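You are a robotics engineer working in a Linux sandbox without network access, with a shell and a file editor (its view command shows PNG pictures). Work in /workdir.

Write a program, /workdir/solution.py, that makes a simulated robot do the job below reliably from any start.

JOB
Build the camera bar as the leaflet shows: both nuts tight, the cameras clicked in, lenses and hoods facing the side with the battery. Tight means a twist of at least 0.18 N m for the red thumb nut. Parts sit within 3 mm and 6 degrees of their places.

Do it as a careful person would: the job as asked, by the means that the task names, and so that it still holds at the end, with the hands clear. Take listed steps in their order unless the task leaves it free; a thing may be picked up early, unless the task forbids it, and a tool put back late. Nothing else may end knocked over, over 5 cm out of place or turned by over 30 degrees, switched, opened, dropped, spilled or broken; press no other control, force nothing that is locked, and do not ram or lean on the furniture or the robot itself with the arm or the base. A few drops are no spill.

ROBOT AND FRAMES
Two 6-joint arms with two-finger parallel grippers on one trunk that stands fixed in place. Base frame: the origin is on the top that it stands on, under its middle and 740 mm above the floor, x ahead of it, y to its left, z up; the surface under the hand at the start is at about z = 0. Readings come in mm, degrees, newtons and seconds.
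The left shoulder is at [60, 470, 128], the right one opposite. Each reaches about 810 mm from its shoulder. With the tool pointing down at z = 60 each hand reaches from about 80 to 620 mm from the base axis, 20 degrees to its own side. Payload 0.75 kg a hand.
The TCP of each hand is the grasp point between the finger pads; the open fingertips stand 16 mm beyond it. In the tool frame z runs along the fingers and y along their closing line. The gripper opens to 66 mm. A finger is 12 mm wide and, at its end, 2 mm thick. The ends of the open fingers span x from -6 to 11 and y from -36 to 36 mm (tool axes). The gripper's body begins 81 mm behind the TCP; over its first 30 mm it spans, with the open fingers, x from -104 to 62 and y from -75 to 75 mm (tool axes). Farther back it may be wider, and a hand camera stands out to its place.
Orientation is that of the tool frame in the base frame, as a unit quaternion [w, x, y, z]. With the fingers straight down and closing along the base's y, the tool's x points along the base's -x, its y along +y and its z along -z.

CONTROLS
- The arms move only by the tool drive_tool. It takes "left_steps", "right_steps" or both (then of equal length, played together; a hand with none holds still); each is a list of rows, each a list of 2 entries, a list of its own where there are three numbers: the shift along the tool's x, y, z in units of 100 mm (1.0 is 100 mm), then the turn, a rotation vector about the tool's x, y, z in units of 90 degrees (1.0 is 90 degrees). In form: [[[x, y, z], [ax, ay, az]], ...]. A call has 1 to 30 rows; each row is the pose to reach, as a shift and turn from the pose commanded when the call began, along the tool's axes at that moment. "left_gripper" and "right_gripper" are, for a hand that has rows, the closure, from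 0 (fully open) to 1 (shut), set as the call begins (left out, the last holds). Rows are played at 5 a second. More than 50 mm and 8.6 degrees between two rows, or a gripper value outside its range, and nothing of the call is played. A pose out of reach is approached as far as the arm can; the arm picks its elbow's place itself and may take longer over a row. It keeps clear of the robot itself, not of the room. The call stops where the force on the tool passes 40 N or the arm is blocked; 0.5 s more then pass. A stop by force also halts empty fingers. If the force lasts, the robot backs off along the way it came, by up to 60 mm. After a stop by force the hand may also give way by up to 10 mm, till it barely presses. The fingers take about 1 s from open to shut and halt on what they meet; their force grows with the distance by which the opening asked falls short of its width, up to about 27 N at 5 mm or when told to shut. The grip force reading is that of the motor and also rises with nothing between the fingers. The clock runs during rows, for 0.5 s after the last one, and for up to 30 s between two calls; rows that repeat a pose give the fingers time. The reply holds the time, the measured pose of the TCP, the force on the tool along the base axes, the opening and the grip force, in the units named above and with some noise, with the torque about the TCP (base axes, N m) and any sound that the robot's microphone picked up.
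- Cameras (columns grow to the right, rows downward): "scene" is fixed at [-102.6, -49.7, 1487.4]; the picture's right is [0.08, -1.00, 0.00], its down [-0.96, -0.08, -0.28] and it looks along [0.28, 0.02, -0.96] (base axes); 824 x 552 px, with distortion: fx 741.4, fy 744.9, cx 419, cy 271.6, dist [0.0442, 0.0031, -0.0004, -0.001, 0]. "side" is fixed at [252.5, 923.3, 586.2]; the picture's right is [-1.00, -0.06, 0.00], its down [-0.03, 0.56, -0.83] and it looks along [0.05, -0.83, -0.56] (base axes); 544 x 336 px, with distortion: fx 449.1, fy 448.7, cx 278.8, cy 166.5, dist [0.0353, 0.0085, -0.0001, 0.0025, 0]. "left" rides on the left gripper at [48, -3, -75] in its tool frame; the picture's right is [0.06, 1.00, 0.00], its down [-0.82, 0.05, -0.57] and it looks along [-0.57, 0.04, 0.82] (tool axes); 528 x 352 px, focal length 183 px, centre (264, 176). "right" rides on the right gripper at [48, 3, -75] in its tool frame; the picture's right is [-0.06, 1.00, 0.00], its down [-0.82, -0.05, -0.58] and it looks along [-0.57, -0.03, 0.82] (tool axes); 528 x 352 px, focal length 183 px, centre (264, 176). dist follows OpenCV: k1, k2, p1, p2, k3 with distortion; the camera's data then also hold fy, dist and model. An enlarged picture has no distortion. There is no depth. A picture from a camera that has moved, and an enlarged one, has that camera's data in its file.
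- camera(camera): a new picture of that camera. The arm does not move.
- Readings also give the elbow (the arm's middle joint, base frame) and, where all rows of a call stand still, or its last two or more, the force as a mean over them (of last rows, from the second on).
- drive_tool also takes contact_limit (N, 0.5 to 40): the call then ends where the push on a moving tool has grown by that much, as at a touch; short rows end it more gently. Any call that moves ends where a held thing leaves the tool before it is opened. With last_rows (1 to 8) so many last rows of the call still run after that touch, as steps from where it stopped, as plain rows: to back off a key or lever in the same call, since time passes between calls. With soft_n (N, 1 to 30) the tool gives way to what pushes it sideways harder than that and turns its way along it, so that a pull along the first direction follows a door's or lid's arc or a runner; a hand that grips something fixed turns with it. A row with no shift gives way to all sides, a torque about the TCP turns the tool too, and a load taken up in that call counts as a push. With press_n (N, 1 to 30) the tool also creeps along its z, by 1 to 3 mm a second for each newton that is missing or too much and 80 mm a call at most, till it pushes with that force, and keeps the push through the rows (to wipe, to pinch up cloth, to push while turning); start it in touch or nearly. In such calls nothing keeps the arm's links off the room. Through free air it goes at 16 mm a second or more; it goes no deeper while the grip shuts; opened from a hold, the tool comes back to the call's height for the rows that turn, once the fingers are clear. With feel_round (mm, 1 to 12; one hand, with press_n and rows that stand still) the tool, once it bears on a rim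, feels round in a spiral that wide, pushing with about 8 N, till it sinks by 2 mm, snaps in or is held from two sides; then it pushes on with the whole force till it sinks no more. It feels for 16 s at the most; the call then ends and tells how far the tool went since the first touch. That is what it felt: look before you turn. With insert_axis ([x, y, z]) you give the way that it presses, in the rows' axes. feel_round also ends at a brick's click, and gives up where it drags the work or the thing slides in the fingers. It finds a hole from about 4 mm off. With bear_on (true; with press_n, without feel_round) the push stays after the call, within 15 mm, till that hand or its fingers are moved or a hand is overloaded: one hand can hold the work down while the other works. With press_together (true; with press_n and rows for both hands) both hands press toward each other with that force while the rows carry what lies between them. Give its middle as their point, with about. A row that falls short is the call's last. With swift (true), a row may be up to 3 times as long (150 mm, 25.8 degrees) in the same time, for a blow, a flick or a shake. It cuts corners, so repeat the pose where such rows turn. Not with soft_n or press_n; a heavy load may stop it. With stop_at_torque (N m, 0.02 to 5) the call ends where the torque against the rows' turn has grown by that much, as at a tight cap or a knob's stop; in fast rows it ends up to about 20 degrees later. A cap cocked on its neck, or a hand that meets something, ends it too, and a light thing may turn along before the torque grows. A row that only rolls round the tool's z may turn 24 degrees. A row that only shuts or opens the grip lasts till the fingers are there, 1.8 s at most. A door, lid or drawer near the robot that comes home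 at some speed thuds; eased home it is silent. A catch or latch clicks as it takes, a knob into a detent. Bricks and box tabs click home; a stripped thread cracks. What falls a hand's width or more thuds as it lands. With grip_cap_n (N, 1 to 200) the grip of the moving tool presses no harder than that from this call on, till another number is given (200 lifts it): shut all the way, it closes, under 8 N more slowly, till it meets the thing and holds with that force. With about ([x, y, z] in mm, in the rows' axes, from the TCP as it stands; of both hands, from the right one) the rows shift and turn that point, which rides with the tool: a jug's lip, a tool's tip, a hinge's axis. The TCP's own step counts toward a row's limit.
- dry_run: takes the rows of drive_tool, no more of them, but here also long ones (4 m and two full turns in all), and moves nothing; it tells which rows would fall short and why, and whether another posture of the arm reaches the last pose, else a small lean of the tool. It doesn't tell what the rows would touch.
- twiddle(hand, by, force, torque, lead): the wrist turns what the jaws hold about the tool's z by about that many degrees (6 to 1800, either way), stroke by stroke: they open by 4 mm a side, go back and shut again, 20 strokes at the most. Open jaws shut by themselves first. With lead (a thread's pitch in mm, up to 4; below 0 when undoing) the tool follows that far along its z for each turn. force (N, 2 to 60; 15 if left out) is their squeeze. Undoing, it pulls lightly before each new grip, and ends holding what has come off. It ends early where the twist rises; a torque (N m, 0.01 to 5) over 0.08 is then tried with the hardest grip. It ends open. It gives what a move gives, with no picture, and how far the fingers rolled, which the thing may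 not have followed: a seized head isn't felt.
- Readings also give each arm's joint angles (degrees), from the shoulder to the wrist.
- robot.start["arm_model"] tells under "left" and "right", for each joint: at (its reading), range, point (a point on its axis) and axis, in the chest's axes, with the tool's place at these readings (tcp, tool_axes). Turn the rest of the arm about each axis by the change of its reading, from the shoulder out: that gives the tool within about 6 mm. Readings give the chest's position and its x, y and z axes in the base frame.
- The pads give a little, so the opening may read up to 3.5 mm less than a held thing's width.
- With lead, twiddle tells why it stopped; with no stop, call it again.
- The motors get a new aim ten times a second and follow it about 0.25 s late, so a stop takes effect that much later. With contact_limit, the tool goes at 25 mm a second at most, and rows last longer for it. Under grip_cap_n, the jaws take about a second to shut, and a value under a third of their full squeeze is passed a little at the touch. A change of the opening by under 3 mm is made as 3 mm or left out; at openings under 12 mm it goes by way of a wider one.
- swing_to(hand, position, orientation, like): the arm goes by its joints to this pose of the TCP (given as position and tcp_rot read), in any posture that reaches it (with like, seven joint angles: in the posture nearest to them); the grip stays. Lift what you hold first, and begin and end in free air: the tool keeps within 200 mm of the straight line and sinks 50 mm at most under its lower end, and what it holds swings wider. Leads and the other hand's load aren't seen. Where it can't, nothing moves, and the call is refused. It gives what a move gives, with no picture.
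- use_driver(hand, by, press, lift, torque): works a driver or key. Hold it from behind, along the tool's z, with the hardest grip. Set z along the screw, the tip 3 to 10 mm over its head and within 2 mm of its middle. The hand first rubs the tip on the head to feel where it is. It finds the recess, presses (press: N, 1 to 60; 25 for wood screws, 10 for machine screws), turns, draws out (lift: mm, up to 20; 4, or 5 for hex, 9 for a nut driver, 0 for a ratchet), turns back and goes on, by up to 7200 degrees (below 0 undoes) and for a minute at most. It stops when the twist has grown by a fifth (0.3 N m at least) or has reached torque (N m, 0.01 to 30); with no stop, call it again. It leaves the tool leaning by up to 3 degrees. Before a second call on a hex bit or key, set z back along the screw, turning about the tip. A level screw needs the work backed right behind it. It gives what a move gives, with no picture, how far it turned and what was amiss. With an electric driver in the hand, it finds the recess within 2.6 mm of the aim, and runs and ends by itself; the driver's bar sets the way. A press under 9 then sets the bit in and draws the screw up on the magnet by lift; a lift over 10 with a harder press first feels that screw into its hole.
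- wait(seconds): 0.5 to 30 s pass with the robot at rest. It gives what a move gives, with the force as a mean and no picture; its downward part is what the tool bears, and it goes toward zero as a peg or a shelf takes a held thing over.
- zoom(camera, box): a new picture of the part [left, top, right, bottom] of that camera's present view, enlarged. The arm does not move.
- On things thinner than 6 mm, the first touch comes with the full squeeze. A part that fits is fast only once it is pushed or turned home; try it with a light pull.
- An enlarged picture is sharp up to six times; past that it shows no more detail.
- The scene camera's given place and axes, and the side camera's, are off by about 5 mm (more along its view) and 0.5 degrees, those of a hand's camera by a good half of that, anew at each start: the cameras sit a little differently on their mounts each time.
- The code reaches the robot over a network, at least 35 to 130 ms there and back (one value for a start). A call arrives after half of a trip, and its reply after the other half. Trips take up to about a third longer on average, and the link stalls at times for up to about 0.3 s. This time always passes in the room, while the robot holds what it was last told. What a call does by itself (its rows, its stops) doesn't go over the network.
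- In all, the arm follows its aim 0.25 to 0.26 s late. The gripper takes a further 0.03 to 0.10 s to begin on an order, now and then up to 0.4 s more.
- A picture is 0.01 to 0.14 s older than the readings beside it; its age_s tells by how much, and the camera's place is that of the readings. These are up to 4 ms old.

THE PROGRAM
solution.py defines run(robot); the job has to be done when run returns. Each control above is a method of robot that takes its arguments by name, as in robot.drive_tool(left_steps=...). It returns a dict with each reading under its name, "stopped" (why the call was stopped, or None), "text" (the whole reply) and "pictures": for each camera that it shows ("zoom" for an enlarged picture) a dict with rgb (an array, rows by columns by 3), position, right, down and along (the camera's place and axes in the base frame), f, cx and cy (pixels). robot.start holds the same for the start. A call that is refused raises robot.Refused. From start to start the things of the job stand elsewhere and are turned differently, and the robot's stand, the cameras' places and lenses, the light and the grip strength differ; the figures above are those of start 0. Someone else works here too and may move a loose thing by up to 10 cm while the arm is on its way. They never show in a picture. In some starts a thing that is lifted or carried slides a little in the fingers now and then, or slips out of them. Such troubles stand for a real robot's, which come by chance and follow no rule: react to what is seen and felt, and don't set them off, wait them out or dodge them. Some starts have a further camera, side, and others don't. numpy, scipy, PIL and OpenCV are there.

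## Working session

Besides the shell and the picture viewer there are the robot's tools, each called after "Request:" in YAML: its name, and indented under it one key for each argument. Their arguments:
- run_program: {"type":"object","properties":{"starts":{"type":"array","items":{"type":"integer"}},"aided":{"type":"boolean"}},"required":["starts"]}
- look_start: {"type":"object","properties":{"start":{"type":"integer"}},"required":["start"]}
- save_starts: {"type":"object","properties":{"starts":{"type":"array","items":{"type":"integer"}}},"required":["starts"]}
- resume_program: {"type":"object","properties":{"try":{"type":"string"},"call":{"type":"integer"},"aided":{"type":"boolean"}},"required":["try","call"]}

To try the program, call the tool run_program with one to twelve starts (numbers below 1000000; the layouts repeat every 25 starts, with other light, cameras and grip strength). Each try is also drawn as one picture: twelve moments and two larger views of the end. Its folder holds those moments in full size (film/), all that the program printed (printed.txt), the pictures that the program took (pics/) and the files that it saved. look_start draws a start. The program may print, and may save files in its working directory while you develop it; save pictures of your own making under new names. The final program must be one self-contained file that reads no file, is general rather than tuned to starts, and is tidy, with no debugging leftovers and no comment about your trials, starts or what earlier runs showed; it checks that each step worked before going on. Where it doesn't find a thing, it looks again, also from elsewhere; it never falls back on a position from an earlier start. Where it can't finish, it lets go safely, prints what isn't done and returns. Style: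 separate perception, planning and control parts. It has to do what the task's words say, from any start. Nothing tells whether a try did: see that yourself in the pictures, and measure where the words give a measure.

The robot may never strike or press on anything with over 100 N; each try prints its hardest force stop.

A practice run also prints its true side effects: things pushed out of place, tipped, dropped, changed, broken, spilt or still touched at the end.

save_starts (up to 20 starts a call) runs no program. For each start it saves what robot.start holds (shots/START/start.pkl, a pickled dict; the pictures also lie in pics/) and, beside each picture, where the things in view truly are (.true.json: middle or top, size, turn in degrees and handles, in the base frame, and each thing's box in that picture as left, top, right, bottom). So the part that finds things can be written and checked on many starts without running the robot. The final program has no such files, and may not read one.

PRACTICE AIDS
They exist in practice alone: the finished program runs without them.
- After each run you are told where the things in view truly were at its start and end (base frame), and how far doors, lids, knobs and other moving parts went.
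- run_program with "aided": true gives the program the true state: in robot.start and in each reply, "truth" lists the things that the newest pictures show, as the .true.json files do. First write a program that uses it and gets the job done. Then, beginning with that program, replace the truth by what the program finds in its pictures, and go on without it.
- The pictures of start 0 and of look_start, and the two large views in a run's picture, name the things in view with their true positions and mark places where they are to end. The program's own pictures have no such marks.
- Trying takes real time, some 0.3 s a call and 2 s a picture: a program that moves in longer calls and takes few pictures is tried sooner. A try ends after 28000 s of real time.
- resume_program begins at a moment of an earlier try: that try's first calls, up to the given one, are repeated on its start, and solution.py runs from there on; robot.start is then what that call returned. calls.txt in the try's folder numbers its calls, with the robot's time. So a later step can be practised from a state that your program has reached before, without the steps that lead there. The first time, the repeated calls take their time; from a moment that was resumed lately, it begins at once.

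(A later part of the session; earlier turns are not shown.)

Request:
run_program:
  starts: [935,925,901,921,987,1002,964,917,977,911,908,915]

```text
start 935: the program ran to its end; ended at 1897 s after 1061 calls; force stops 0; side effects: none; picture: runs/068_start935/film.png
truly, at the start (base frame, mm): camera bar foot middle [313.0, -44.0, 20.0], turned -89.0 degrees; upright middle [390.0, 365.0, 67.0], turned -90.0 degrees; upright middle [390.0, 300.0, 67.0], turned -90.0 degrees; camera rail middle [462.0, 265.0, 15.0], turned -90.0 degrees; camera cradle middle [448.0, -158.0, 10.0], turned 16.0 degrees; sun hood middle [147.0, -34.0, 14.0], turned -58.0 degrees; camera cradle middle [534.0, -422.0, 10.0], turned 28.0 degrees; sun hood middle [365.0, -345.0, 18.0], turned -90.0 degrees; camera cradle middle [50.0, -163.0, 10.0], turned -118.0 degrees; sun hood middle [273.0, -306.0, 18.0], turned -51.0 degrees; bar battery middle [596.0, 244.0, 32.0], turned 171.0 degrees; green recorder middle [308.0, 205.0, 18.0], turned 157.0 degrees; red thumb nut middle [319.0, 312.0, 12.0], turned 21.0 degrees; red thumb nut middle [457.0, 4.0, 8.0], turned 40.0 degrees; bar camera middle [388.0, -241.0, 18.0], turned -102.0 degrees; bar camera middle [455.0, -383.0, 18.0], turned 114.0 degrees
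truly, at the end (base frame, mm): camera bar foot middle [313.0, -44.0, 20.0], turned -89.0 degrees; upright middle [348.0, 12.0, 77.0], turned 180.0 degrees; camera rail middle [350.0, -44.0, 124.0], turned 91.0 degrees; camera cradle middle [349.0, -44.0, 136.0], turned 91.0 degrees; sun hood middle [339.0, 66.0, 189.0], turned -89.0 degrees; camera cradle middle [352.0, -154.0, 136.0], turned 91.0 degrees; sun hood middle [344.0, -155.0, 189.0], turned -89.0 degrees; camera cradle middle [347.0, 66.0, 136.0], turned 92.0 degrees; sun hood middle [342.0, -45.0, 189.0], turned -89.0 degrees; bar battery middle [281.0, 15.0, 46.0], turned 1.0 degrees; green recorder middle [285.0, -105.0, 28.0], turned 91.0 degrees; red thumb nut middle [348.0, 12.0, 133.0], turned -82.0 degrees; red thumb nut middle [350.0, -100.0, 133.0], turned -122.0 degrees; bar camera middle [352.0, -154.0, 168.0], turned -89.0 degrees; bar camera middle [347.0, 66.0, 168.0], turned -89.0 degrees; bar camera middle [349.0, -44.0, 168.0], turned -89.0 degrees
Trying again: the camera cannot be taken as it lies.
Trying again: the camera is not where it was.
Trying again: the camera cannot be taken as it lies.

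start 925: the program ran to its end; ended at 2001 s after 1111 calls; force stops 0; side effects: none; picture: runs/068_start925/film.png
truly, at the start (base frame, mm): camera bar foot middle [366.0, -39.0, 20.0], turned 3.0 degrees; upright middle [390.0, 415.0, 67.0], turned -90.0 degrees; upright middle [390.0, 350.0, 67.0], turned -90.0 degrees; camera rail middle [462.0, 315.0, 15.0], turned -90.0 degrees; camera cradle middle [155.0, -170.0, 10.0], turned -108.0 degrees; sun hood middle [443.0, -368.0, 18.0], turned 163.0 degrees; camera cradle middle [178.0, 39.0, 10.0], turned 30.0 degrees; sun hood middle [365.0, -295.0, 18.0], turned -90.0 degrees; camera cradle middle [261.0, -346.0, 14.0], turned -54.0 degrees; sun hood middle [397.0, -213.0, 18.0], turned 68.0 degrees; bar battery middle [294.0, 369.0, 36.0], turned -87.0 degrees; green recorder middle [54.0, 295.0, 14.0], turned -101.0 degrees; red thumb nut middle [352.0, 271.0, 12.0], turned 79.0 degrees; red thumb nut middle [240.0, 237.0, 12.0], turned -105.0 degrees; bar camera middle [580.0, -296.0, 14.0], turned -4.0 degrees; bar camera middle [187.0, -322.0, 14.0], turned 164.0 degrees
truly, at the end (base frame, mm): camera bar foot middle [366.0, -39.0, 20.0], turned 3.0 degrees; upright middle [420.0, -1.0, 77.0], turned -178.0 degrees; upright middle [309.0, -6.0, 77.0], turned -89.0 degrees; camera rail middle [365.0, -3.0, 124.0], turned 3.0 degrees; camera cradle middle [255.0, -9.0, 136.0], turned 3.0 degrees; sun hood middle [256.0, -17.0, 189.0], turned 3.0 degrees; camera cradle middle [365.0, -4.0, 136.0], turned 3.0 degrees; sun hood middle [366.0, -11.0, 189.0], turned 3.0 degrees; camera cradle middle [475.0, 2.0, 136.0], turned -177.0 degrees; sun hood middle [476.0,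 -5.0, 189.0], turned 3.0 degrees; bar battery middle [308.0, -73.0, 46.0], turned 93.0 degrees; green recorder middle [428.0, -65.0, 28.0], turned 2.0 degrees; red thumb nut middle [420.0, -1.0, 133.0], turned 52.0 degrees; red thumb nut middle [309.0, -6.0, 133.0], turned 27.0 degrees; bar camera middle [365.0, -4.0, 168.0], turned 3.0 degrees; bar camera middle [255.0, -9.0, 168.0], turned 3.0 degrees

start 901: the program ran to its end; ended at 1765 s after 981 calls; force stops 0; side effects: none; picture: runs/068_start901/film.png
truly, at the start (base frame, mm): camera bar foot middle [280.0, 21.0, 20.0], turned -88.0 degrees; upright middle [340.0, 415.0, 67.0], turned -90.0 degrees; upright middle [340.0, 350.0, 67.0], turned -90.0 degrees; camera rail middle [412.0, 315.0, 15.0], turned -90.0 degrees; camera cradle middle [396.0, -383.0, 14.0], turned -69.0 degrees; sun hood middle [408.0, 0.0, 14.0], turned -140.0 degrees; camera cradle middle [54.0, -187.0, 10.0], turned 61.0 degrees; sun hood middle [265.0, -296.0, 18.0], turned 121.0 degrees; camera cradle middle [491.0, -317.0, 10.0], turned 124.0 degrees; sun hood middle [225.0, -384.0, 18.0], turned 116.0 degrees; bar battery middle [362.0, 540.0, 32.0], turned -123.0 degrees; green recorder middle [238.0, 335.0, 18.0], turned 66.0 degrees; red thumb nut middle [337.0, 296.0, 12.0], turned 94.0 degrees; red thumb nut middle [155.0, 262.0, 8.0], turned 159.0 degrees; bar camera middle [329.0, -392.0, 18.0], turned -103.0 degrees; bar camera middle [595.0, -303.0, 14.0], turned 100.0 degrees
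truly, at the end (base frame, mm): camera bar foot middle [280.0, 21.0, 20.0], turned -88.0 degrees; upright middle [318.0, -34.0, 77.0], turned 90.0 degrees; upright middle [314.0, 78.0, 77.0], turned 90.0 degrees; camera rail middle [316.0, 22.0, 124.0], turned -87.0 degrees; camera cradle middle [321.0, -88.0, 136.0], turned -88.0 degrees; sun hood middle [303.0, 132.0, 189.0], turned -88.0 degrees; camera cradle middle [310.0, 132.0, 136.0], turned 92.0 degrees; sun hood middle [308.0, 21.0, 189.0], turned -88.0 degrees; camera cradle middle [315.0, 22.0, 136.0], turned 92.0 degrees; sun hood middle [313.0, -89.0, 189.0], turned -88.0 degrees; bar battery middle [247.0, 80.0, 46.0], turned 2.0 degrees; green recorder middle [254.0, -40.0, 28.0], turned -88.0 degrees; red thumb nut middle [314.0, 78.0, 133.0], turned -164.0 degrees; red thumb nut middle [318.0, -34.0, 133.0], turned -93.0 degrees; bar camera middle [315.0, 22.0, 168.0], turned -88.0 degrees; bar camera middle [321.0, -88.0, 168.0], turned -88.0 degrees

start 921: the program ran to its end; ended at 1850 s after 989 calls; force stops 0; side effects: none; picture: runs/068_start921/film.png
truly, at the start (base frame, mm): camera bar foot middle [330.0, -4.0, 20.0], turned 162.0 degrees; upright middle [362.0, 372.0, 67.0], turned -88.0 degrees; upright middle [364.0, 307.0, 67.0], turned -88.0 degrees; camera rail middle [437.0, 274.0, 15.0], turned -88.0 degrees; camera cradle middle [382.0, -158.0, 10.0], turned 102.0 degrees; sun hood middle [177.0, -190.0, 14.0], turned -127.0 degrees; camera cradle middle [458.0, -353.0, 14.0], turned -119.0 degrees; sun hood middle [365.0, -345.0, 18.0], turned -90.0 degrees; camera cradle middle [96.0, -252.0, 10.0], turned 92.0 degrees; sun hood middle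 [337.0, -569.0, 14.0], turned 161.0 degrees; bar battery middle [240.0, 316.0, 36.0], turned -26.0 degrees; green recorder middle [267.0, 199.0, 18.0], turned -88.0 degrees; red thumb nut middle [322.0, 260.0, 12.0], turned 48.0 degrees; red thumb nut middle [368.0, 172.0, 12.0], turned -88.0 degrees; bar camera middle [550.0, -363.0, 14.0], turned 166.0 degrees; bar camera middle [297.0, -420.0, 18.0], turned 1.0 degrees
truly, at the end (base frame, mm): camera bar foot middle [330.0, -4.0, 20.0], turned 162.0 degrees; upright middle [266.0, -20.0, 77.0], turned -110.0 degrees; upright middle [372.0, -55.0, 77.0], turned -110.0 degrees; camera rail middle [320.0, -38.0, 124.0], turned 162.0 degrees; camera cradle middle [319.0, -37.0, 136.0], turned 162.0 degrees; sun hood middle [426.0, -66.0, 189.0], turned 162.0 degrees; camera cradle middle [424.0, -72.0, 136.0], turned 162.0 degrees; sun hood middle [321.0, -31.0, 189.0], turned 162.0 degrees; camera cradle middle [215.0, -3.0, 136.0], turned 162.0 degrees; sun hood middle [217.0, 4.0, 189.0], turned 162.0 degrees; bar battery middle [396.0, 7.0, 46.0], turned -108.0 degrees; green recorder middle [282.0, 43.0, 28.0], turned 162.0 degrees; red thumb nut middle [266.0, -20.0, 133.0], turned 86.0 degrees; red thumb nut middle [372.0, -55.0, 133.0], turned -155.0 degrees; bar camera middle [215.0, -3.0, 168.0], turned 162.0 degrees; bar camera middle [319.0, -37.0, 168.0], turned 162.0 degrees
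Trying again: the upright has slid in the hand.
Trying again: the hood is not where it was.

start 987: the program ran to its end; ended at 1817 s after 1020 calls; force stops 0; side effects: none; picture: runs/068_start987/film.png
truly, at the start (base frame, mm): camera bar foot middle [335.0, 10.0, 20.0], turned -90.0 degrees; upright middle [363.0, 429.0, 67.0], turned -90.0 degrees; upright middle [363.0, 364.0, 67.0], turned -90.0 degrees; camera rail middle [436.0, 330.0, 15.0], turned -90.0 degrees; camera cradle middle [190.0, -305.0, 10.0], turned -66.0 degrees; sun hood middle [191.0, 10.0, 14.0], turned -71.0 degrees; camera cradle middle [278.0, -377.0, 14.0], turned -54.0 degrees; sun hood middle [365.0, -295.0, 18.0], turned -90.0 degrees; camera cradle middle [165.0, -170.0, 10.0], turned 14.0 degrees; sun hood middle [385.0, -486.0, 14.0], turned -95.0 degrees; bar battery middle [284.0, 414.0, 36.0], turned 168.0 degrees; green recorder middle [78.0, 122.0, 14.0], turned 5.0 degrees; red thumb nut middle [338.0, 273.0, 12.0], turned 171.0 degrees; red thumb nut middle [592.0, 314.0, 8.0], turned 133.0 degrees; bar camera middle [370.0, -195.0, 18.0], turned -44.0 degrees; bar camera middle [462.0, -24.0, 14.0], turned 78.0 degrees
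truly, at the end (base frame, mm): camera bar foot middle [335.0, 10.0, 20.0], turned -90.0 degrees; upright middle [371.0, 66.0, 77.0], turned -91.0 degrees; upright middle [371.0, -46.0, 77.0], turned 179.0 degrees; camera rail middle [371.0, 10.0, 124.0], turned 90.0 degrees; camera cradle middle [372.0, -100.0, 136.0], turned 90.0 degrees; sun hood middle [363.0, 121.0, 189.0], turned -90.0 degrees; camera cradle middle [371.0, 10.0, 136.0], turned -90.0 degrees; sun hood middle [364.0, 10.0, 189.0], turned -90.0 degrees; camera cradle middle [370.0, 120.0, 136.0], turned 90.0 degrees; sun hood middle [364.0, -100.0, 189.0], turned -90.0 degrees; bar battery middle [304.0, 70.0, 46.0], turned 0.0 degrees; green recorder middle [306.0, -49.0, 28.0], turned -90.0 degrees; red thumb nut middle [371.0, 66.0, 133.0], turned 53.0 degrees; red thumb nut middle [371.0, -46.0, 133.0], turned 179.0 degrees; bar camera middle [372.0, -100.0, 168.0], turned -90.0 degrees; bar camera middle [371.0, 10.0, 168.0], turned -90.0 degrees
Trying again: the camera is not where it was.

start 1002: the program ran to its end; ended at 2287 s after 1300 calls; force stops 0; side effects: none; picture: runs/068_start1002/film.png
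truly, at the start (base frame, mm): camera bar foot middle [356.0, -27.0, 20.0], turned -86.0 degrees; upright middle [390.0, 365.0, 67.0], turned -90.0 degrees; upright middle [390.0, 300.0, 67.0], turned -90.0 degrees; camera rail middle [462.0, 265.0, 15.0], turned -90.0 degrees; camera cradle middle [220.0, -47.0, 10.0], turned 176.0 degrees; sun hood middle [259.0, -357.0, 18.0], turned -102.0 degrees; camera cradle middle [268.0, -583.0, 10.0], turned 21.0 degrees; sun hood middle [339.0, -347.0, 18.0], turned 88.0 degrees; camera cradle middle [425.0, -250.0, 14.0], turned 96.0 degrees; sun hood middle [432.0, -441.0, 18.0], turned -69.0 degrees; bar battery middle [273.0, 296.0, 36.0], turned 129.0 degrees; green recorder middle [311.0, 176.0, 18.0], turned -50.0 degrees; red thumb nut middle [390.0, 225.0, 12.0], turned -90.0 degrees; red thumb nut middle [169.0, 304.0, 8.0], turned 71.0 degrees; bar camera middle [109.0, -27.0, 14.0], turned -149.0 degrees; bar camera middle [404.0, -543.0, 14.0], turned 111.0 degrees
truly, at the end (base frame, mm): camera bar foot middle [356.0, -27.0, 20.0], turned -86.0 degrees; upright middle [396.0, -80.0, 77.0], turned -88.0 degrees; upright middle [389.0, 31.0, 77.0], turned 4.0 degrees; camera rail middle [393.0, -24.0, 124.0], turned -87.0 degrees; camera cradle middle [386.0, 86.0, 136.0], turned 94.0 degrees; sun hood middle [392.0, -134.0, 189.0], turned -86.0 degrees; camera cradle middle [399.0, -133.0, 136.0], turned -86.0 degrees; sun hood middle [379.0, 85.0, 189.0], turned -86.0 degrees; camera cradle middle [393.0, -24.0, 136.0], turned -86.0 degrees; sun hood middle [385.0, -25.0, 189.0], turned -86.0 degrees; bar battery middle [321.0, 31.0, 46.0], turned 4.0 degrees; green recorder middle [332.0, -88.0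, 28.0], turned -86.0 degrees; red thumb nut middle [389.0, 31.0, 133.0], turned 161.0 degrees; red thumb nut middle [396.0, -80.0, 133.0], turned -138.0 degrees; bar camera middle [386.0, 86.0, 168.0], turned -86.0 degrees; bar camera middle [393.0, -24.0, 168.0], turned -86.0 degrees
Trying again: the camera is not where it was.
Trying again: the left arm was stopped on its way (stopped in row 7 (left hand): the held thing left the tool; the commanded pose is now the measured one).

start 964: the program ran to its end; ended at 1931 s after 1098 calls; force stops 0; side effects: none; picture: runs/068_start964/film.png
truly, at the start (base frame, mm): camera bar foot middle [308.0, -45.0, 20.0], turned -89.0 degrees; upright middle [332.0, 364.0, 67.0], turned -91.0 degrees; upright middle [331.0, 299.0, 67.0], turned -91.0 degrees; camera rail middle [403.0, 263.0, 15.0], turned -91.0 degrees; camera cradle middle [283.0, -266.0, 14.0], turned -93.0 degrees; sun hood middle [32.0, 131.0, 14.0], turned -62.0 degrees; camera cradle middle [97.0, -197.0, 10.0], turned 94.0 degrees; sun hood middle [315.0, -345.0, 18.0], turned -90.0 degrees; camera cradle middle [250.0, -444.0, 14.0], turned -23.0 degrees; sun hood middle [350.0, -557.0, 14.0], turned -129.0 degrees; bar battery middle [247.0, 291.0, 36.0], turned -115.0 degrees; green recorder middle [230.0, 195.0, 18.0], turned -91.0 degrees; red thumb nut middle [330.0, 224.0, 12.0], turned -91.0 degrees; red thumb nut middle [432.0, 60.0, 8.0], turned -65.0 degrees; bar camera middle [215.0, -275.0, 18.0], turned -79.0 degrees; bar camera middle [529.0, -334.0, 14.0], turned -59.0 degrees
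truly, at the end (base frame, mm): camera bar foot middle [308.0, -45.0, 20.0], turned -89.0 degrees; upright middle [343.0, 11.0, 77.0], turned -1.0 degrees; upright middle [344.0, -101.0, 77.0], turned -90.0 degrees; camera rail middle [344.0, -45.0, 124.0], turned -89.0 degrees; camera cradle middle [346.0, -154.0, 136.0], turned -89.0 degrees; sun hood middle [333.0, 66.0, 189.0], turned -90.0 degrees; camera cradle middle [341.0, 66.0, 136.0], turned -89.0 degrees; sun hood middle [336.0, -46.0, 189.0], turned -89.0 degrees; camera cradle middle [344.0, -45.0, 136.0], turned -89.0 degrees; sun hood middle [339.0, -154.0, 189.0], turned -90.0 degrees; bar battery middle [276.0, 15.0, 46.0], turned 1.0 degrees; green recorder middle [280.0, -105.0, 28.0], turned -89.0 degrees; red thumb nut middle [343.0, 11.0, 133.0], turned 123.0 degrees; red thumb nut middle [344.0, -101.0, 133.0], turned -76.0 degrees; bar camera middle [341.0, 66.0, 168.0], turned -89.0 degrees; bar camera middle [346.0, -154.0, 168.0], turned -90.0 degrees
Trying again: the hood does not sit right.

start 917: the program ran to its end; ended at 1878 s after 1061 calls; force stops 0; side effects: none; picture: runs/068_start917/film.png
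truly, at the start (base frame, mm): camera bar foot middle [354.0, 11.0, 20.0], turned -93.0 degrees; upright middle [374.0, 440.0, 67.0], turned -86.0 degrees; upright middle [378.0, 375.0, 67.0], turned -86.0 degrees; camera rail middle [453.0, 345.0, 15.0], turned -86.0 degrees; camera cradle middle [476.0, 4.0, 10.0], turned 64.0 degrees; sun hood middle [435.0, -394.0, 18.0], turned -98.0 degrees; camera cradle middle [304.0, -396.0, 14.0], turned -37.0 degrees; sun hood middle [365.0, -295.0, 18.0], turned -90.0 degrees; camera cradle middle [328.0, -487.0, 10.0], turned -11.0 degrees; sun hood middle [201.0, -21.0, 14.0], turned 13.0 degrees; bar battery middle [310.0, 399.0, 36.0], turned -160.0 degrees; green recorder middle [262.0, 270.0, 18.0], turned 108.0 degrees; red thumb nut middle [382.0, 332.0, 12.0], turned 102.0 degrees; red thumb nut middle [246.0, 132.0, 8.0], turned -172.0 degrees; bar camera middle [413.0, -206.0, 18.0], turned -163.0 degrees; bar camera middle [508.0, -498.0, 14.0], turned -92.0 degrees
truly, at the end (base frame, mm): camera bar foot middle [354.0, 11.0, 20.0], turned -93.0 degrees; upright middle [393.0, 65.0, 77.0], turned 86.0 degrees; upright middle [387.0, -46.0, 77.0], turned 86.0 degrees; camera rail middle [391.0, 10.0, 124.0], turned -92.0 degrees; camera cradle middle [390.0, 10.0, 136.0], turned 88.0 degrees; sun hood middle [378.0, -100.0, 189.0], turned -93.0 degrees; camera cradle middle [386.0, -100.0, 136.0], turned 88.0 degrees; sun hood middle [383.0, 10.0, 189.0], turned -93.0 degrees; camera cradle middle [395.0, 120.0, 136.0], turned 88.0 degrees; sun hood middle [388.0, 120.0, 189.0], turned -93.0 degrees; bar battery middle [326.0, 73.0, 46.0], turned -3.0 degrees; green recorder middle [323.0, -48.0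, 28.0], turned 87.0 degrees; red thumb nut middle [387.0, -46.0, 133.0], turned -137.0 degrees; red thumb nut middle [393.0, 65.0, 133.0], turned -164.0 degrees; bar camera middle [390.0, 10.0, 168.0], turned -93.0 degrees; bar camera middle [386.0, -100.0, 168.0], turned -93.0 degrees
Trying again: the right hand was stopped (stopped in row 10 (right hand): the held thing left the tool; the commanded pose is now the measured one).

start 977: the program ran to its end; ended at 2366 s after 1305 calls; force stops 0; side effects: none; picture: runs/068_start977/film.png
truly, at the start (base frame, mm): camera bar foot middle [356.0, -27.0, 20.0], turned -86.0 degrees; upright middle [390.0, 365.0, 67.0], turned -90.0 degrees; upright middle [390.0, 300.0, 67.0], turned -90.0 degrees; camera rail middle [462.0, 265.0, 15.0], turned -90.0 degrees; camera cradle middle [220.0, -47.0, 10.0], turned 176.0 degrees; sun hood middle [259.0, -357.0, 18.0], turned -102.0 degrees; camera cradle middle [268.0, -583.0, 10.0], turned 21.0 degrees; sun hood middle [339.0, -347.0, 18.0], turned 88.0 degrees; camera cradle middle [425.0, -250.0, 14.0], turned 96.0 degrees; sun hood middle [432.0, -441.0, 18.0], turned -69.0 degrees; bar battery middle [273.0, 296.0, 36.0], turned 129.0 degrees; green recorder middle [311.0, 176.0, 18.0], turned -50.0 degrees; red thumb nut middle [390.0, 225.0, 12.0], turned -90.0 degrees; bar camera middle [109.0, -27.0, 14.0], turned -149.0 degrees; bar camera middle [404.0, -543.0, 14.0], turned 111.0 degrees; bar camera middle [552.0, -382.0, 14.0], turned -52.0 degrees
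truly, at the end (base frame, mm): camera bar foot middle [356.0, -27.0, 20.0], turned -86.0 degrees; upright middle [396.0, -80.0, 77.0], turned 92.0 degrees; upright middle [388.0, 32.0, 77.0], turned 93.0 degrees; camera rail middle [392.0, -24.0, 124.0], turned 94.0 degrees; camera cradle middle [384.0, 86.0, 136.0], turned -86.0 degrees; sun hood middle [393.0, -135.0, 189.0], turned -86.0 degrees; camera cradle middle [401.0, -134.0, 136.0], turned 94.0 degrees; sun hood middle [376.0, 86.0, 189.0], turned -86.0 degrees; camera cradle middle [392.0, -23.0, 136.0], turned -85.0 degrees; sun hood middle [385.0, -23.0, 189.0], turned -86.0 degrees; bar battery middle [322.0, 31.0, 46.0], turned 4.0 degrees; green recorder middle [332.0, -88.0, 28.0], turned 94.0 degrees; red thumb nut middle [388.0, 32.0, 133.0], turned 107.0 degrees; red thumb nut middle [396.0, -80.0, 133.0], turned 141.0 degrees; bar camera middle [384.0, 86.0, 168.0], turned -86.0 degrees; bar camera middle [392.0, -23.0, 168.0], turned -86.0 degrees
Trying again: the upright does not go down.
Trying again: the upright does not go down.
Trying again: the left arm was stopped on its way (stopped in row 6 (left hand): the held thing left the tool; the commanded pose is now the measured one).
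Trying again: the cradle could not be used as it was held.

start 911: the program ran to its end; ended at 2293 s after 1271 calls; force stops 0; side effects: none; picture: runs/068_start911/film.png
truly, at the start (base frame, mm): camera bar foot middle [333.0, -44.0, 20.0], turned -94.0 degrees; upright middle [390.0, 365.0, 67.0], turned -90.0 degrees; upright middle [390.0, 300.0, 67.0], turned -90.0 degrees; camera rail middle [462.0, 265.0, 15.0], turned -90.0 degrees; camera cradle middle [284.0, -573.0, 10.0], turned 63.0 degrees; sun hood middle [439.0, -234.0, 18.0], turned 173.0 degrees; camera cradle middle [188.0, -360.0, 10.0], turned 119.0 degrees; sun hood middle [365.0, -345.0, 18.0], turned -90.0 degrees; camera cradle middle [451.0, -546.0, 10.0], turned 28.0 degrees; sun hood middle [437.0, -417.0, 18.0], turned -85.0 degrees; bar battery middle [555.0, 356.0, 32.0], turned -103.0 degrees; green recorder middle [454.0, -119.0, 14.0], turned -92.0 degrees; red thumb nut middle [320.0, 284.0, 12.0], turned 6.0 degrees; red thumb nut middle [313.0, 358.0, 12.0], turned 135.0 degrees; bar camera middle [259.0, -270.0, 18.0], turned -173.0 degrees; bar camera middle [439.0, -324.0, 18.0], turned 177.0 degrees
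truly, at the end (base frame, mm): camera bar foot middle [333.0, -44.0, 20.0], turned -94.0 degrees; upright middle [373.0, 9.0, 77.0], turned -4.0 degrees; upright middle [366.0, -103.0, 77.0], turned -95.0 degrees; camera rail middle [370.0, -46.0, 124.0], turned 86.0 degrees; camera cradle middle [370.0, -47.0, 136.0], turned 87.0 degrees; sun hood middle [370.0, 64.0, 189.0], turned -94.0 degrees; camera cradle middle [362.0, -156.0, 136.0], turned 86.0 degrees; sun hood middle [354.0, -155.0, 189.0], turned -94.0 degrees; camera cradle middle [377.0, 63.0, 136.0], turned -94.0 degrees; sun hood middle [363.0, -47.0, 189.0], turned -92.0 degrees; bar battery middle [307.0, 17.0, 46.0], turned -4.0 degrees; green recorder middle [301.0, -102.0, 28.0], turned 86.0 degrees; red thumb nut middle [366.0, -103.0, 133.0], turned 109.0 degrees; red thumb nut middle [373.0, 9.0, 133.0], turned -4.0 degrees; bar camera middle [362.0, -156.0, 168.0], turned -94.0 degrees; bar camera middle [370.0, -47.0, 168.0], turned -92.0 degrees
Trying again: the camera cannot be taken as it lies.
Trying again: the nut is not where it was.
Trying again: the camera cannot be taken as it lies.
Trying again: the camera cannot be taken as it lies.
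Trying again: the camera cannot be taken as it lies.

start 908: the program ran to its end; ended at 1952 s after 1031 calls; force stops 0; side effects: none; picture: runs/068_start908/film.png
truly, at the start (base frame, mm): camera bar foot middle [309.0, -8.0, 20.0], turned 177.0 degrees; upright middle [340.0, 415.0, 67.0], turned -90.0 degrees; upright middle [340.0, 350.0, 67.0], turned -90.0 degrees; camera rail middle [412.0, 315.0, 15.0], turned -90.0 degrees; camera cradle middle [220.0, -203.0, 14.0], turned -90.0 degrees; sun hood middle [308.0, -192.0, 18.0], turned 163.0 degrees; camera cradle middle [219.0, -395.0, 14.0], turned -59.0 degrees; sun hood middle [303.0, -332.0, 18.0], turned -157.0 degrees; camera cradle middle [119.0, -143.0, 10.0], turned 63.0 degrees; sun hood middle [385.0, -317.0, 18.0], turned 105.0 degrees; bar battery middle [318.0, 536.0, 32.0], turned -40.0 degrees; green recorder middle [304.0, 251.0, 18.0], turned 43.0 degrees; red thumb nut middle [266.0, 342.0, 12.0], turned 36.0 degrees; red thumb nut middle [131.0, 57.0, 8.0], turned -166.0 degrees; bar camera middle [214.0, -296.0, 18.0], turned 40.0 degrees; bar camera middle [423.0, -516.0, 14.0], turned -32.0 degrees
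truly, at the end (base frame, mm): camera bar foot middle [309.0, -8.0, 20.0], turned 177.0 degrees; upright middle [251.0, -41.0, 77.0], turned -95.0 degrees; upright middle [363.0, -47.0, 77.0], turned -94.0 degrees; camera rail middle [308.0, -45.0, 124.0], turned 177.0 degrees; camera cradle middle [418.0, -51.0, 136.0], turned -3.0 degrees; sun hood middle [308.0, -37.0, 189.0], turned 177.0 degrees; camera cradle middle [198.0, -39.0, 136.0], turned 177.0 degrees; sun hood middle [417.0, -44.0, 189.0], turned 177.0 degrees; camera cradle middle [308.0, -45.0, 136.0], turned 177.0 degrees; sun hood middle [198.0, -31.0, 189.0], turned 177.0 degrees; bar battery middle [371.0, 19.0, 46.0], turned -93.0 degrees; green recorder middle [251.0, 23.0, 28.0], turned 177.0 degrees; red thumb nut middle [251.0, -41.0, 133.0], turned 157.0 degrees; red thumb nut middle [363.0, -47.0, 133.0], turned 174.0 degrees; bar camera middle [198.0, -39.0, 168.0], turned 177.0 degrees; bar camera middle [418.0, -51.0, 168.0], turned 177.0 degrees

start 915: the program ran to its end; ended at 1832 s after 999 calls; force stops 0; side effects: none; picture: runs/068_start915/film.png
truly, at the start (base frame, mm): camera bar foot middle [342.0, -72.0, 20.0], turned 25.0 degrees; upright middle [378.0, 366.0, 67.0], turned -87.0 degrees; upright middle [382.0, 301.0, 67.0], turned -87.0 degrees; camera rail middle [455.0, 271.0, 15.0], turned -87.0 degrees; camera cradle middle [365.0, -545.0, 10.0], turned 74.0 degrees; sun hood middle [546.0, -449.0, 14.0], turned -170.0 degrees; camera cradle middle [295.0, -433.0, 14.0], turned -88.0 degrees; sun hood middle [343.0, -335.0, 18.0], turned 126.0 degrees; camera cradle middle [496.0, -527.0, 10.0], turned -90.0 degrees; sun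 hood middle [447.0, -373.0, 18.0], turned 92.0 degrees; bar battery middle [273.0, 364.0, 36.0], turned 70.0 degrees; green recorder middle [297.0, 266.0, 18.0], turned 170.0 degrees; red thumb nut middle [386.0, 227.0, 12.0], turned -87.0 degrees; red thumb nut middle [472.0, 74.0, 8.0], turned 147.0 degrees; bar camera middle [439.0, -254.0, 18.0], turned 171.0 degrees; bar camera middle [317.0, -248.0, 18.0], turned 80.0 degrees
truly, at the end (base frame, mm): camera bar foot middle [342.0, -72.0, 20.0], turned 25.0 degrees; upright middle [276.0, -63.0, 77.0], turned 113.0 degrees; upright middle [377.0, -16.0, 77.0], turned 114.0 degrees; camera rail middle [327.0, -39.0, 124.0], turned 25.0 degrees; camera cradle middle [227.0, -85.0, 136.0], turned -155.0 degrees; sun hood middle [329.0, -45.0, 189.0], turned 25.0 degrees; camera cradle middle [426.0, 8.0, 136.0], turned 25.0 degrees; sun hood middle [229.0, -91.0, 189.0], turned 25.0 degrees; camera cradle middle [326.0, -39.0, 136.0], turned -155.0 degrees; sun hood middle [428.0, 2.0, 189.0], turned 25.0 degrees; bar battery middle [301.0, -125.0, 46.0], turned 115.0 degrees; green recorder middle [409.0, -73.0, 28.0], turned 25.0 degrees; red thumb nut middle [276.0, -63.0, 133.0], turned -171.0 degrees; red thumb nut middle [377.0, -16.0, 133.0], turned 137.0 degrees; bar camera middle [326.0, -39.0, 168.0], turned 25.0 degrees; bar camera middle [426.0, 8.0, 168.0], turned 25.0 degrees
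```

```bash
cd /workdir; cp -r src dev/src_068; for s in 935 987 1002 921; do echo "=== $s"; grep -n -B7 "MISHAP the \(camera\|hood\) is not where" runs/068_start$s/log.txt | cut -c1-130;  grep -A28 "MISHAP the \(camera\|hood\) is not where" runs/068_start$s/log.txt | grep found; done; echo; for d in runs/068_*; do echo -n "${d##*start}: "; grep "  found" $d/log.txt | awk '$4<0.86{printf "%s %s@%s; ",$3,$4,$1}'; echo; done
```

```text
=== 935
564- 622   plan camera [382.28 -243.44 18.33] right cost 11.2 relay tilt 0/0 end [103 -164 14] w 52
565- 622   plan camera [282.39 -433.3 18.01] right cost 6.6 relay tilt 44/44 end [150 -160 0] w 52
566- 622   travel left [-8 -5 35 0 30 0] 2
567- 624   travel right [14 23 98 -3 104 -3] 2
568- 628   inspect camera 0.37 92.19 [-12.73 -4.12 -0.03 -0.12 0.04 -17.15]
569- 628   reconsidered True 0.37 -7.62 0.37 -7.08 [1 -0 -0]
570- 628   reconsidered False 0.37 -7.62 0.56 10.77 [0.86 -0.06 -0.5]
571: 628 MISHAP the camera is not where it was 
 641   found camera 1.04 [333.79 -421.48 23.18] [-0 1 -0]
=== 987
560- 646    lenses [-0 -0.01 0]
561- 646    neighbour hood 0.76 12.96 [0.54 1.03 -0.13 0.04 0.03 -0.39]
562- 646   plan camera [130.88 -82.46 14.76] right cost 7.3 relay tilt 45/44 end [170 -100 0] w 52
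563- 649   inspect camera 0.29 78.40 [12.69 7.44 -0.64 -0.01 -0.04 1.86]
564- 649   reconsidered True 0.29 -12.38 0.42 -1.74 [1 -0 0]
565- 649   reconsidered False 0.42 -1.74 0.72 11.80 [0.68 0.73 0.02]
566- 649    colour [0.13 -0.43 -0.39]
567: 649 MISHAP the camera is not where it was 
 663   found camera 0.87 [110.72 -18.53 17.71] [-0 1 -0]
=== 1002
697- 763   plan camera [554.48 -385.1 14.01] right cost 9.8 relay tilt 0/0 end [194 27 14] w 52
698- 763   plan camera [405.98 -545.95 14.02] right cost 7.6 relay tilt 29/59 end [130 120 0] w 52
699- 763   plan camera [110.45 -29.42 14.02] right cost 6.6 relay tilt 45/44 end [130 120 0] w 52
700- 763   travel right [59 5 127 64 44 -109] 3
701- 767   inspect camera 0.14 89.45 [8.3 -1.2 0.21 0.01 0.11 1.2]
702- 767   reconsidered True 0.14 -27.38 0.28 -11.29 [0 -0 1]
703- 767   reconsidered False 0.28 -11.29 0.34 -6.47 [1 -0.02 0.03]
704: 767 MISHAP the camera is not where it was 
 783   found camera 0.87 [95.12 -85.41 16.61] [0 1 -0]
=== 921
786- 826   seat 0.80 129.63 [0.74 0.08 0.9 -0.37 0.53 0.3]
787- 826 == checkpoint hood sim 1594 s, real 1661 s, cpu 174 s
788- 826   plan hood [341.95 -551.46 24.75] right cost 7.8 relay tilt 0/0 end [323 -288 29] w 58.8
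789- 826   travel right [-17 -8 120 -0 68 -88] 3
790- 830   inspect hood 0.32 107.00 [2.88 13.98 -0.18 -0.1 0.11 0.07]
791- 830   reconsidered True 0.32 -14.04 0.41 -4.72 [-0 0.01 1]
792- 830   reconsidered False 0.41 -4.72 0.57 11.56 [0.95 -0.04 -0.32]
793: 830 MISHAP the hood is not where it was 
 843   found hood 0.89 [352.65 -569.97 34.87] [1 0.2 0]

1002: 
901: cradle 0.78@115; 
908: 
911: 
915: 
917: cradle 0.85@113; 
921: hood 0.85@109; 
925: 
935: 
964: 
977: 
987: 
```

```bash
cd /workdir; grep -E "plan camera|MISHAP|checkpoint camera|shove|plan hood|inspect camera" runs/068_start911/log.txt | cut -c1-130 | head -70; grep -B12 "upright does not go down" runs/068_start977/log.txt | cut -c1-120
```

```text
 107   plan camera [251.68 -271.36 18.01] right cost 11.5 relay tilt 37/52 end [330 -260 4] w 52
 111   inspect camera 0.85 90.28 [0.58 -0.25 1.71 -0.05 0.05 0.11]
 111   plan camera [252.32 -271.6 19.74] right cost 11.9 relay tilt 0/0 end [134 -93 14] w 52
 115   inspect camera 0.86 90.06 [-0.47 -0.04 1.64 -0.12 0.02 -0.01]
 115   plan camera [251.85 -271.63 19.7] right cost 11.2 relay tilt 29/59 end [170 -120 0] w 52
 119   inspect camera 0.85 92.30 [0.49 0.23 1.32 -0.14 0.02 -0.01]
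 119   plan camera [252.33 -271.4 19.4] right cost 11.9 relay tilt 0/0 end [134 -93 14] w 52
 123   inspect camera 0.86 89.62 [-0.53 -0.08 1.4 -0.09 0.02 0.03]
 123   plan camera [251.81 -271.49 19.45] right cost 11.3 relay tilt 29/59 end [170 -120 0] w 52
 127   inspect camera 0.85 92.17 [0.13 0 1.46 -0.15 0.02 -0.01]
 127   plan camera [251.94 -271.48 19.53] right cost 12.1 relay tilt 5/4 end [134 -93 14] w 52
 127 MISHAP the camera cannot be taken as it lies 
 271 MISHAP the nut is not where it was 
 704 == checkpoint camera sim 1341 s, real 1398 s, cpu 150 s
 704   plan camera [609.78 -358.34 13.99] right cost 9.9 relay tilt 4/4 end [181 -120 14] w 52
 704   plan camera [432.13 -324.82 18.01] right cost 10.0 relay tilt 0/0 end [134 -167 14] w 52
 704   plan camera [251.94 -271.48 19.53] right cost 9.8 relay tilt 29/59 end [110 140 0] w 52
 708   inspect camera 0.85 93.16 [0.4 -0.08 1.42 -0.14 0.02 -0]
 708   plan camera [252.34 -271.57 19.5] right cost 11.9 relay tilt 0/0 end [177 -104 14] w 52
 712   inspect camera 0.86 90.22 [-0.41 0.29 1.46 -0.1 0.03 0.01]
 712   plan camera [251.93 -271.28 19.51] right cost 11.3 relay tilt 29/59 end [110 140 0] w 52
 716   inspect camera 0.85 92.05 [0.33 -0.32 1.62 -0.14 0.02 -0.03]
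 716   plan camera [252.24 -271.6 19.7] right cost 11.9 relay tilt 0/0 end [177 -104 14] w 52
 720   inspect camera 0.86 88.39 [-0.14 0.18 1.48 -0.1 0 0.02]
 720   plan camera [252.12 -271.42 19.53] right cost 11.3 relay tilt 29/59 end [110 140 0] w 52
 724   inspect camera 0.85 92.20 [-0.01 -0.07 1.49 -0.16 0.02 -0.01]
 724   plan camera [252.1 -271.49 19.57] right cost 11.9 relay tilt 0/0 end [177 -104 14] w 52
 724 MISHAP the camera cannot be taken as it lies 
 737 == checkpoint camera sim 1402 s, real 1473 s, cpu 168 s
 737   plan camera [609.78 -358.34 13.99] right cost 9.9 relay tilt 4/4 end [201 -120 14] w 52
 737   plan camera [432.13 -324.82 18.01] right cost 10.0 relay tilt 0/0 end [134 -167 14] w 52
 737   plan camera [252.1 -271.49 19.57] right cost 10.4 relay tilt 0/0 end [201 -100 14] w 52
 741   inspect camera 0.85 93.86 [0.36 0.13 0.47 0.02 -0.08 0.15]
 741   plan camera [610.07 -358.19 14.49] right cost 9.9 relay tilt 5/4 end [201 -120 14] w 52
 744   inspect camera 0.83 93.92 [-0.01 0.18 0.79 -0.01 -0.02 -0.1]
 753   plan camera [540.56 -302.44 698.49] right cost 9.6 relay tilt -/1 end [201 -120 14] w 52
 763   inspect camera 0.85 91.32 [0.45 -0.09 1.18 0.02 -0.01 -0.08]
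 763   plan camera [171.26 -117.68 15.17] right cost 6.6 relay tilt 45/44 end [110 140 0] w 52
 768   inspect camera 0.84 90.18 [-0.43 -0.24 1.34 0.07 -0.14 -0.01]
 768   plan camera [170.82 -117.92 15.27] right cost 6.6 relay tilt 45/44 end [110 140 0] w 52
 771   inspect camera 0.75 93.33 [0.07 0.1 0.97 0.03 -0.03 -0.02]
 789   inspect camera 0.77 92.15 [-2.4 -0.51 1.11 -0.04 0.12 2.95]
 789   plan camera [107.77 140.17 32.11] left cost 0.0 last tilt 0/0 end [371 62 137] w 52
 796   inspect camera 0.84 86.22 [0.68 0.41 1.78 0.2 0.1 -3.08]
 796   plan camera [108.51 140.47 32.78] left cost 0.3 last tilt 0/0 end [371 62 137] w 52
 799   inspect camera 0.84 87.66 [0.15 0.07 1.64 0.12 0.14 -0.03]
 825 == checkpoint camera sim 1558 s, real 1621 s, cpu 185 s
 825   plan camera [432.13 -324.82 18.01] right cost 10.1 relay tilt 0/0 end [134 -93 14] w 52
 825   plan camera [252.1 -271.49 19.57] right cost 11.5 relay tilt 37/52 end [290 -280 4] w 52
 831   inspect camera 0.86 91.47 [0.16 0.15 1.02 -0.16 -0.01 0.03]
 831   plan camera [432.3 -324.67 19.1] right cost 10.1 relay tilt 0/0 end [134 -93 14] w 52
 834   inspect camera 0.86 92.50 [0.14 0.2 0.78 -0.2 -0.01 -0.07]
 842   plan camera [415.71 -266.09 632.03] right cost 9.7 relay tilt -/0 end [134 -93 14] w 52
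 853   inspect camera 0.84 91.65 [-2.05 -0.71 1.02 -0 -0.01 -0.03]
 853   plan camera [147.46 -119.75 15.03] right cost 6.6 relay tilt 44/44 end [170 -120 0] w 52
 857   inspect camera 0.78 86.97 [0.04 -0.23 1.2 0.4 0.31 0.18]
 857   plan camera [147.58 -119.93 14.92] right cost 6.7 relay tilt 45/44 end [170 -120 0] w 52
 860   inspect camera 0.80 87.78 [0.09 0.17 1.05 0.33 0.27 -0.04]
 876   inspect camera 0.84 87.92 [-0.76 -2.16 0.93 -0.05 0.28 -0.05]
 876   plan camera [168.99 -120.58 31.93] right cost 0.1 last tilt 5/5 end [363 -47 137] w 52
 880   inspect camera 0.83 85.28 [0.53 -0.14 0.82 -0.1 -0.15 0.01]
 880   plan camera [169.43 -120.67 31.82] right cost 0.1 last tilt 4/5 end [363 -47 137] w 52
 883   inspect camera 0.84 85.66 [-0.22 -0.24 0.82 -0.2 -0.13 0.12]
 904 == checkpoint camera sim 1685 s, real 1740 s, cpu 199 s
 904   plan camera [252.1 -271.49 19.57] right cost 10.6 relay tilt 0/0 end [134 -93 14] w 52
 908   inspect camera 0.86 89.54 [-0.29 -0.06 1.75 -0.12 0.01 0.02]
 908   plan camera [251.82 -271.55 19.81] right cost 11.2 relay tilt 29/59 end [170 -120 0] w 52
 912   inspect camera 0.85 92.12 [0.37 -0.15 1.48 -0.14 0.02 0]
 912   plan camera [252.19 -271.7 19.55] right cost 11.9 relay tilt 0/0 end [134 -93 14] w 52
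 916   inspect camera 0.86 88.41 [-0.39 0.37 1.44 -0.09 0 -0.01]
 168    settle [-0.52 -1.99 6.21 -0.62 -0.26 0.22]
 170   landed [-1.36 -0.34] [-1.04 0.43 -2.93] [10.1 -12.8 0.6]
 171   landed [-1.36 -0.34] [-0.88 0.42 -3.84] [6.3 -7.1 -1.3]
 174   held 0.74 65.09 [0.63 0.04 0.12 0.03 0.71 0.12]
 174   build 0.82 295.93 [0.28 0.25 -0.2 -0.11 0.05 -0.03]
 174   down [-0.01 -1.32 9.32 -0.29 -0.56 0.06] [8.2 -8.4 5.1]
 175   pressed 12 [0.12 -0.8 -0.14 -1.4 -0.88 0.06] [4.9 -6 11]
 176   eased [-0.34 -0.36 -0.06 -1.12 -0.96 -0.13] [1.8 0.8 4]
 177   synced True [394.55 -80.9 119.02] [-4.1 4.9 -5.9]
 179   held 0.76 62.90 [3.5 -0.77 -0.89 0.38 2.39 -0.4]
 179   build 0.83 294.28 [-0.18 -0.38 -0.32 -0.19 -0.03 0]
 179   down [0.02 -0.47 8.45 1.08 -0.75 0.18] [-4.1 4.9 -5.9]
 179 MISHAP the upright does not go down 
--
 295    settle [0.06 -0.3 -0.54 -0.01 0.2 0.24]
 296   landed [1.13 1.56] [0.48 0.29 -0.57] [1.3 -0.8 2.8]
 297   landed [1.13 1.56] [0.33 -0.3 -5] [-2 0.5 1.6]
 300   held 0.77 95.58 [3.96 -1.77 -4.5 0.62 5 -0.92]
 300   build 0.85 127.80 [-0.06 -0.08 0.32 0.04 0.1 -0.08]
 300   down [0.51 0.93 18.38 2.89 0.4 0.64] [-5.6 7.6 14.6]
 301   pressed 12 [-0.25 -0.12 -0.18 0.13 -0.05 -0.1] [-5 6.9 12.3]
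 302   eased [-0.6 0.28 -2.46 1.35 0.49 -0.18] [-4.4 4.5 3.3]
 303   synced True [395.58 -75.43 136.16] [0 -0.5 -1.5]
 305   held 0.80 95.80 [-0.58 0.79 1.64 0.13 0.56 0.48]
 305   build 0.86 145.66 [-0.12 0.09 0.1 0.04 -0.03 -0]
 305   down [-0.11 2.28 15.29 4.85 0.55 0.02] [0 -0.5 -1.5]
 305 MISHAP the upright does not go down 
```

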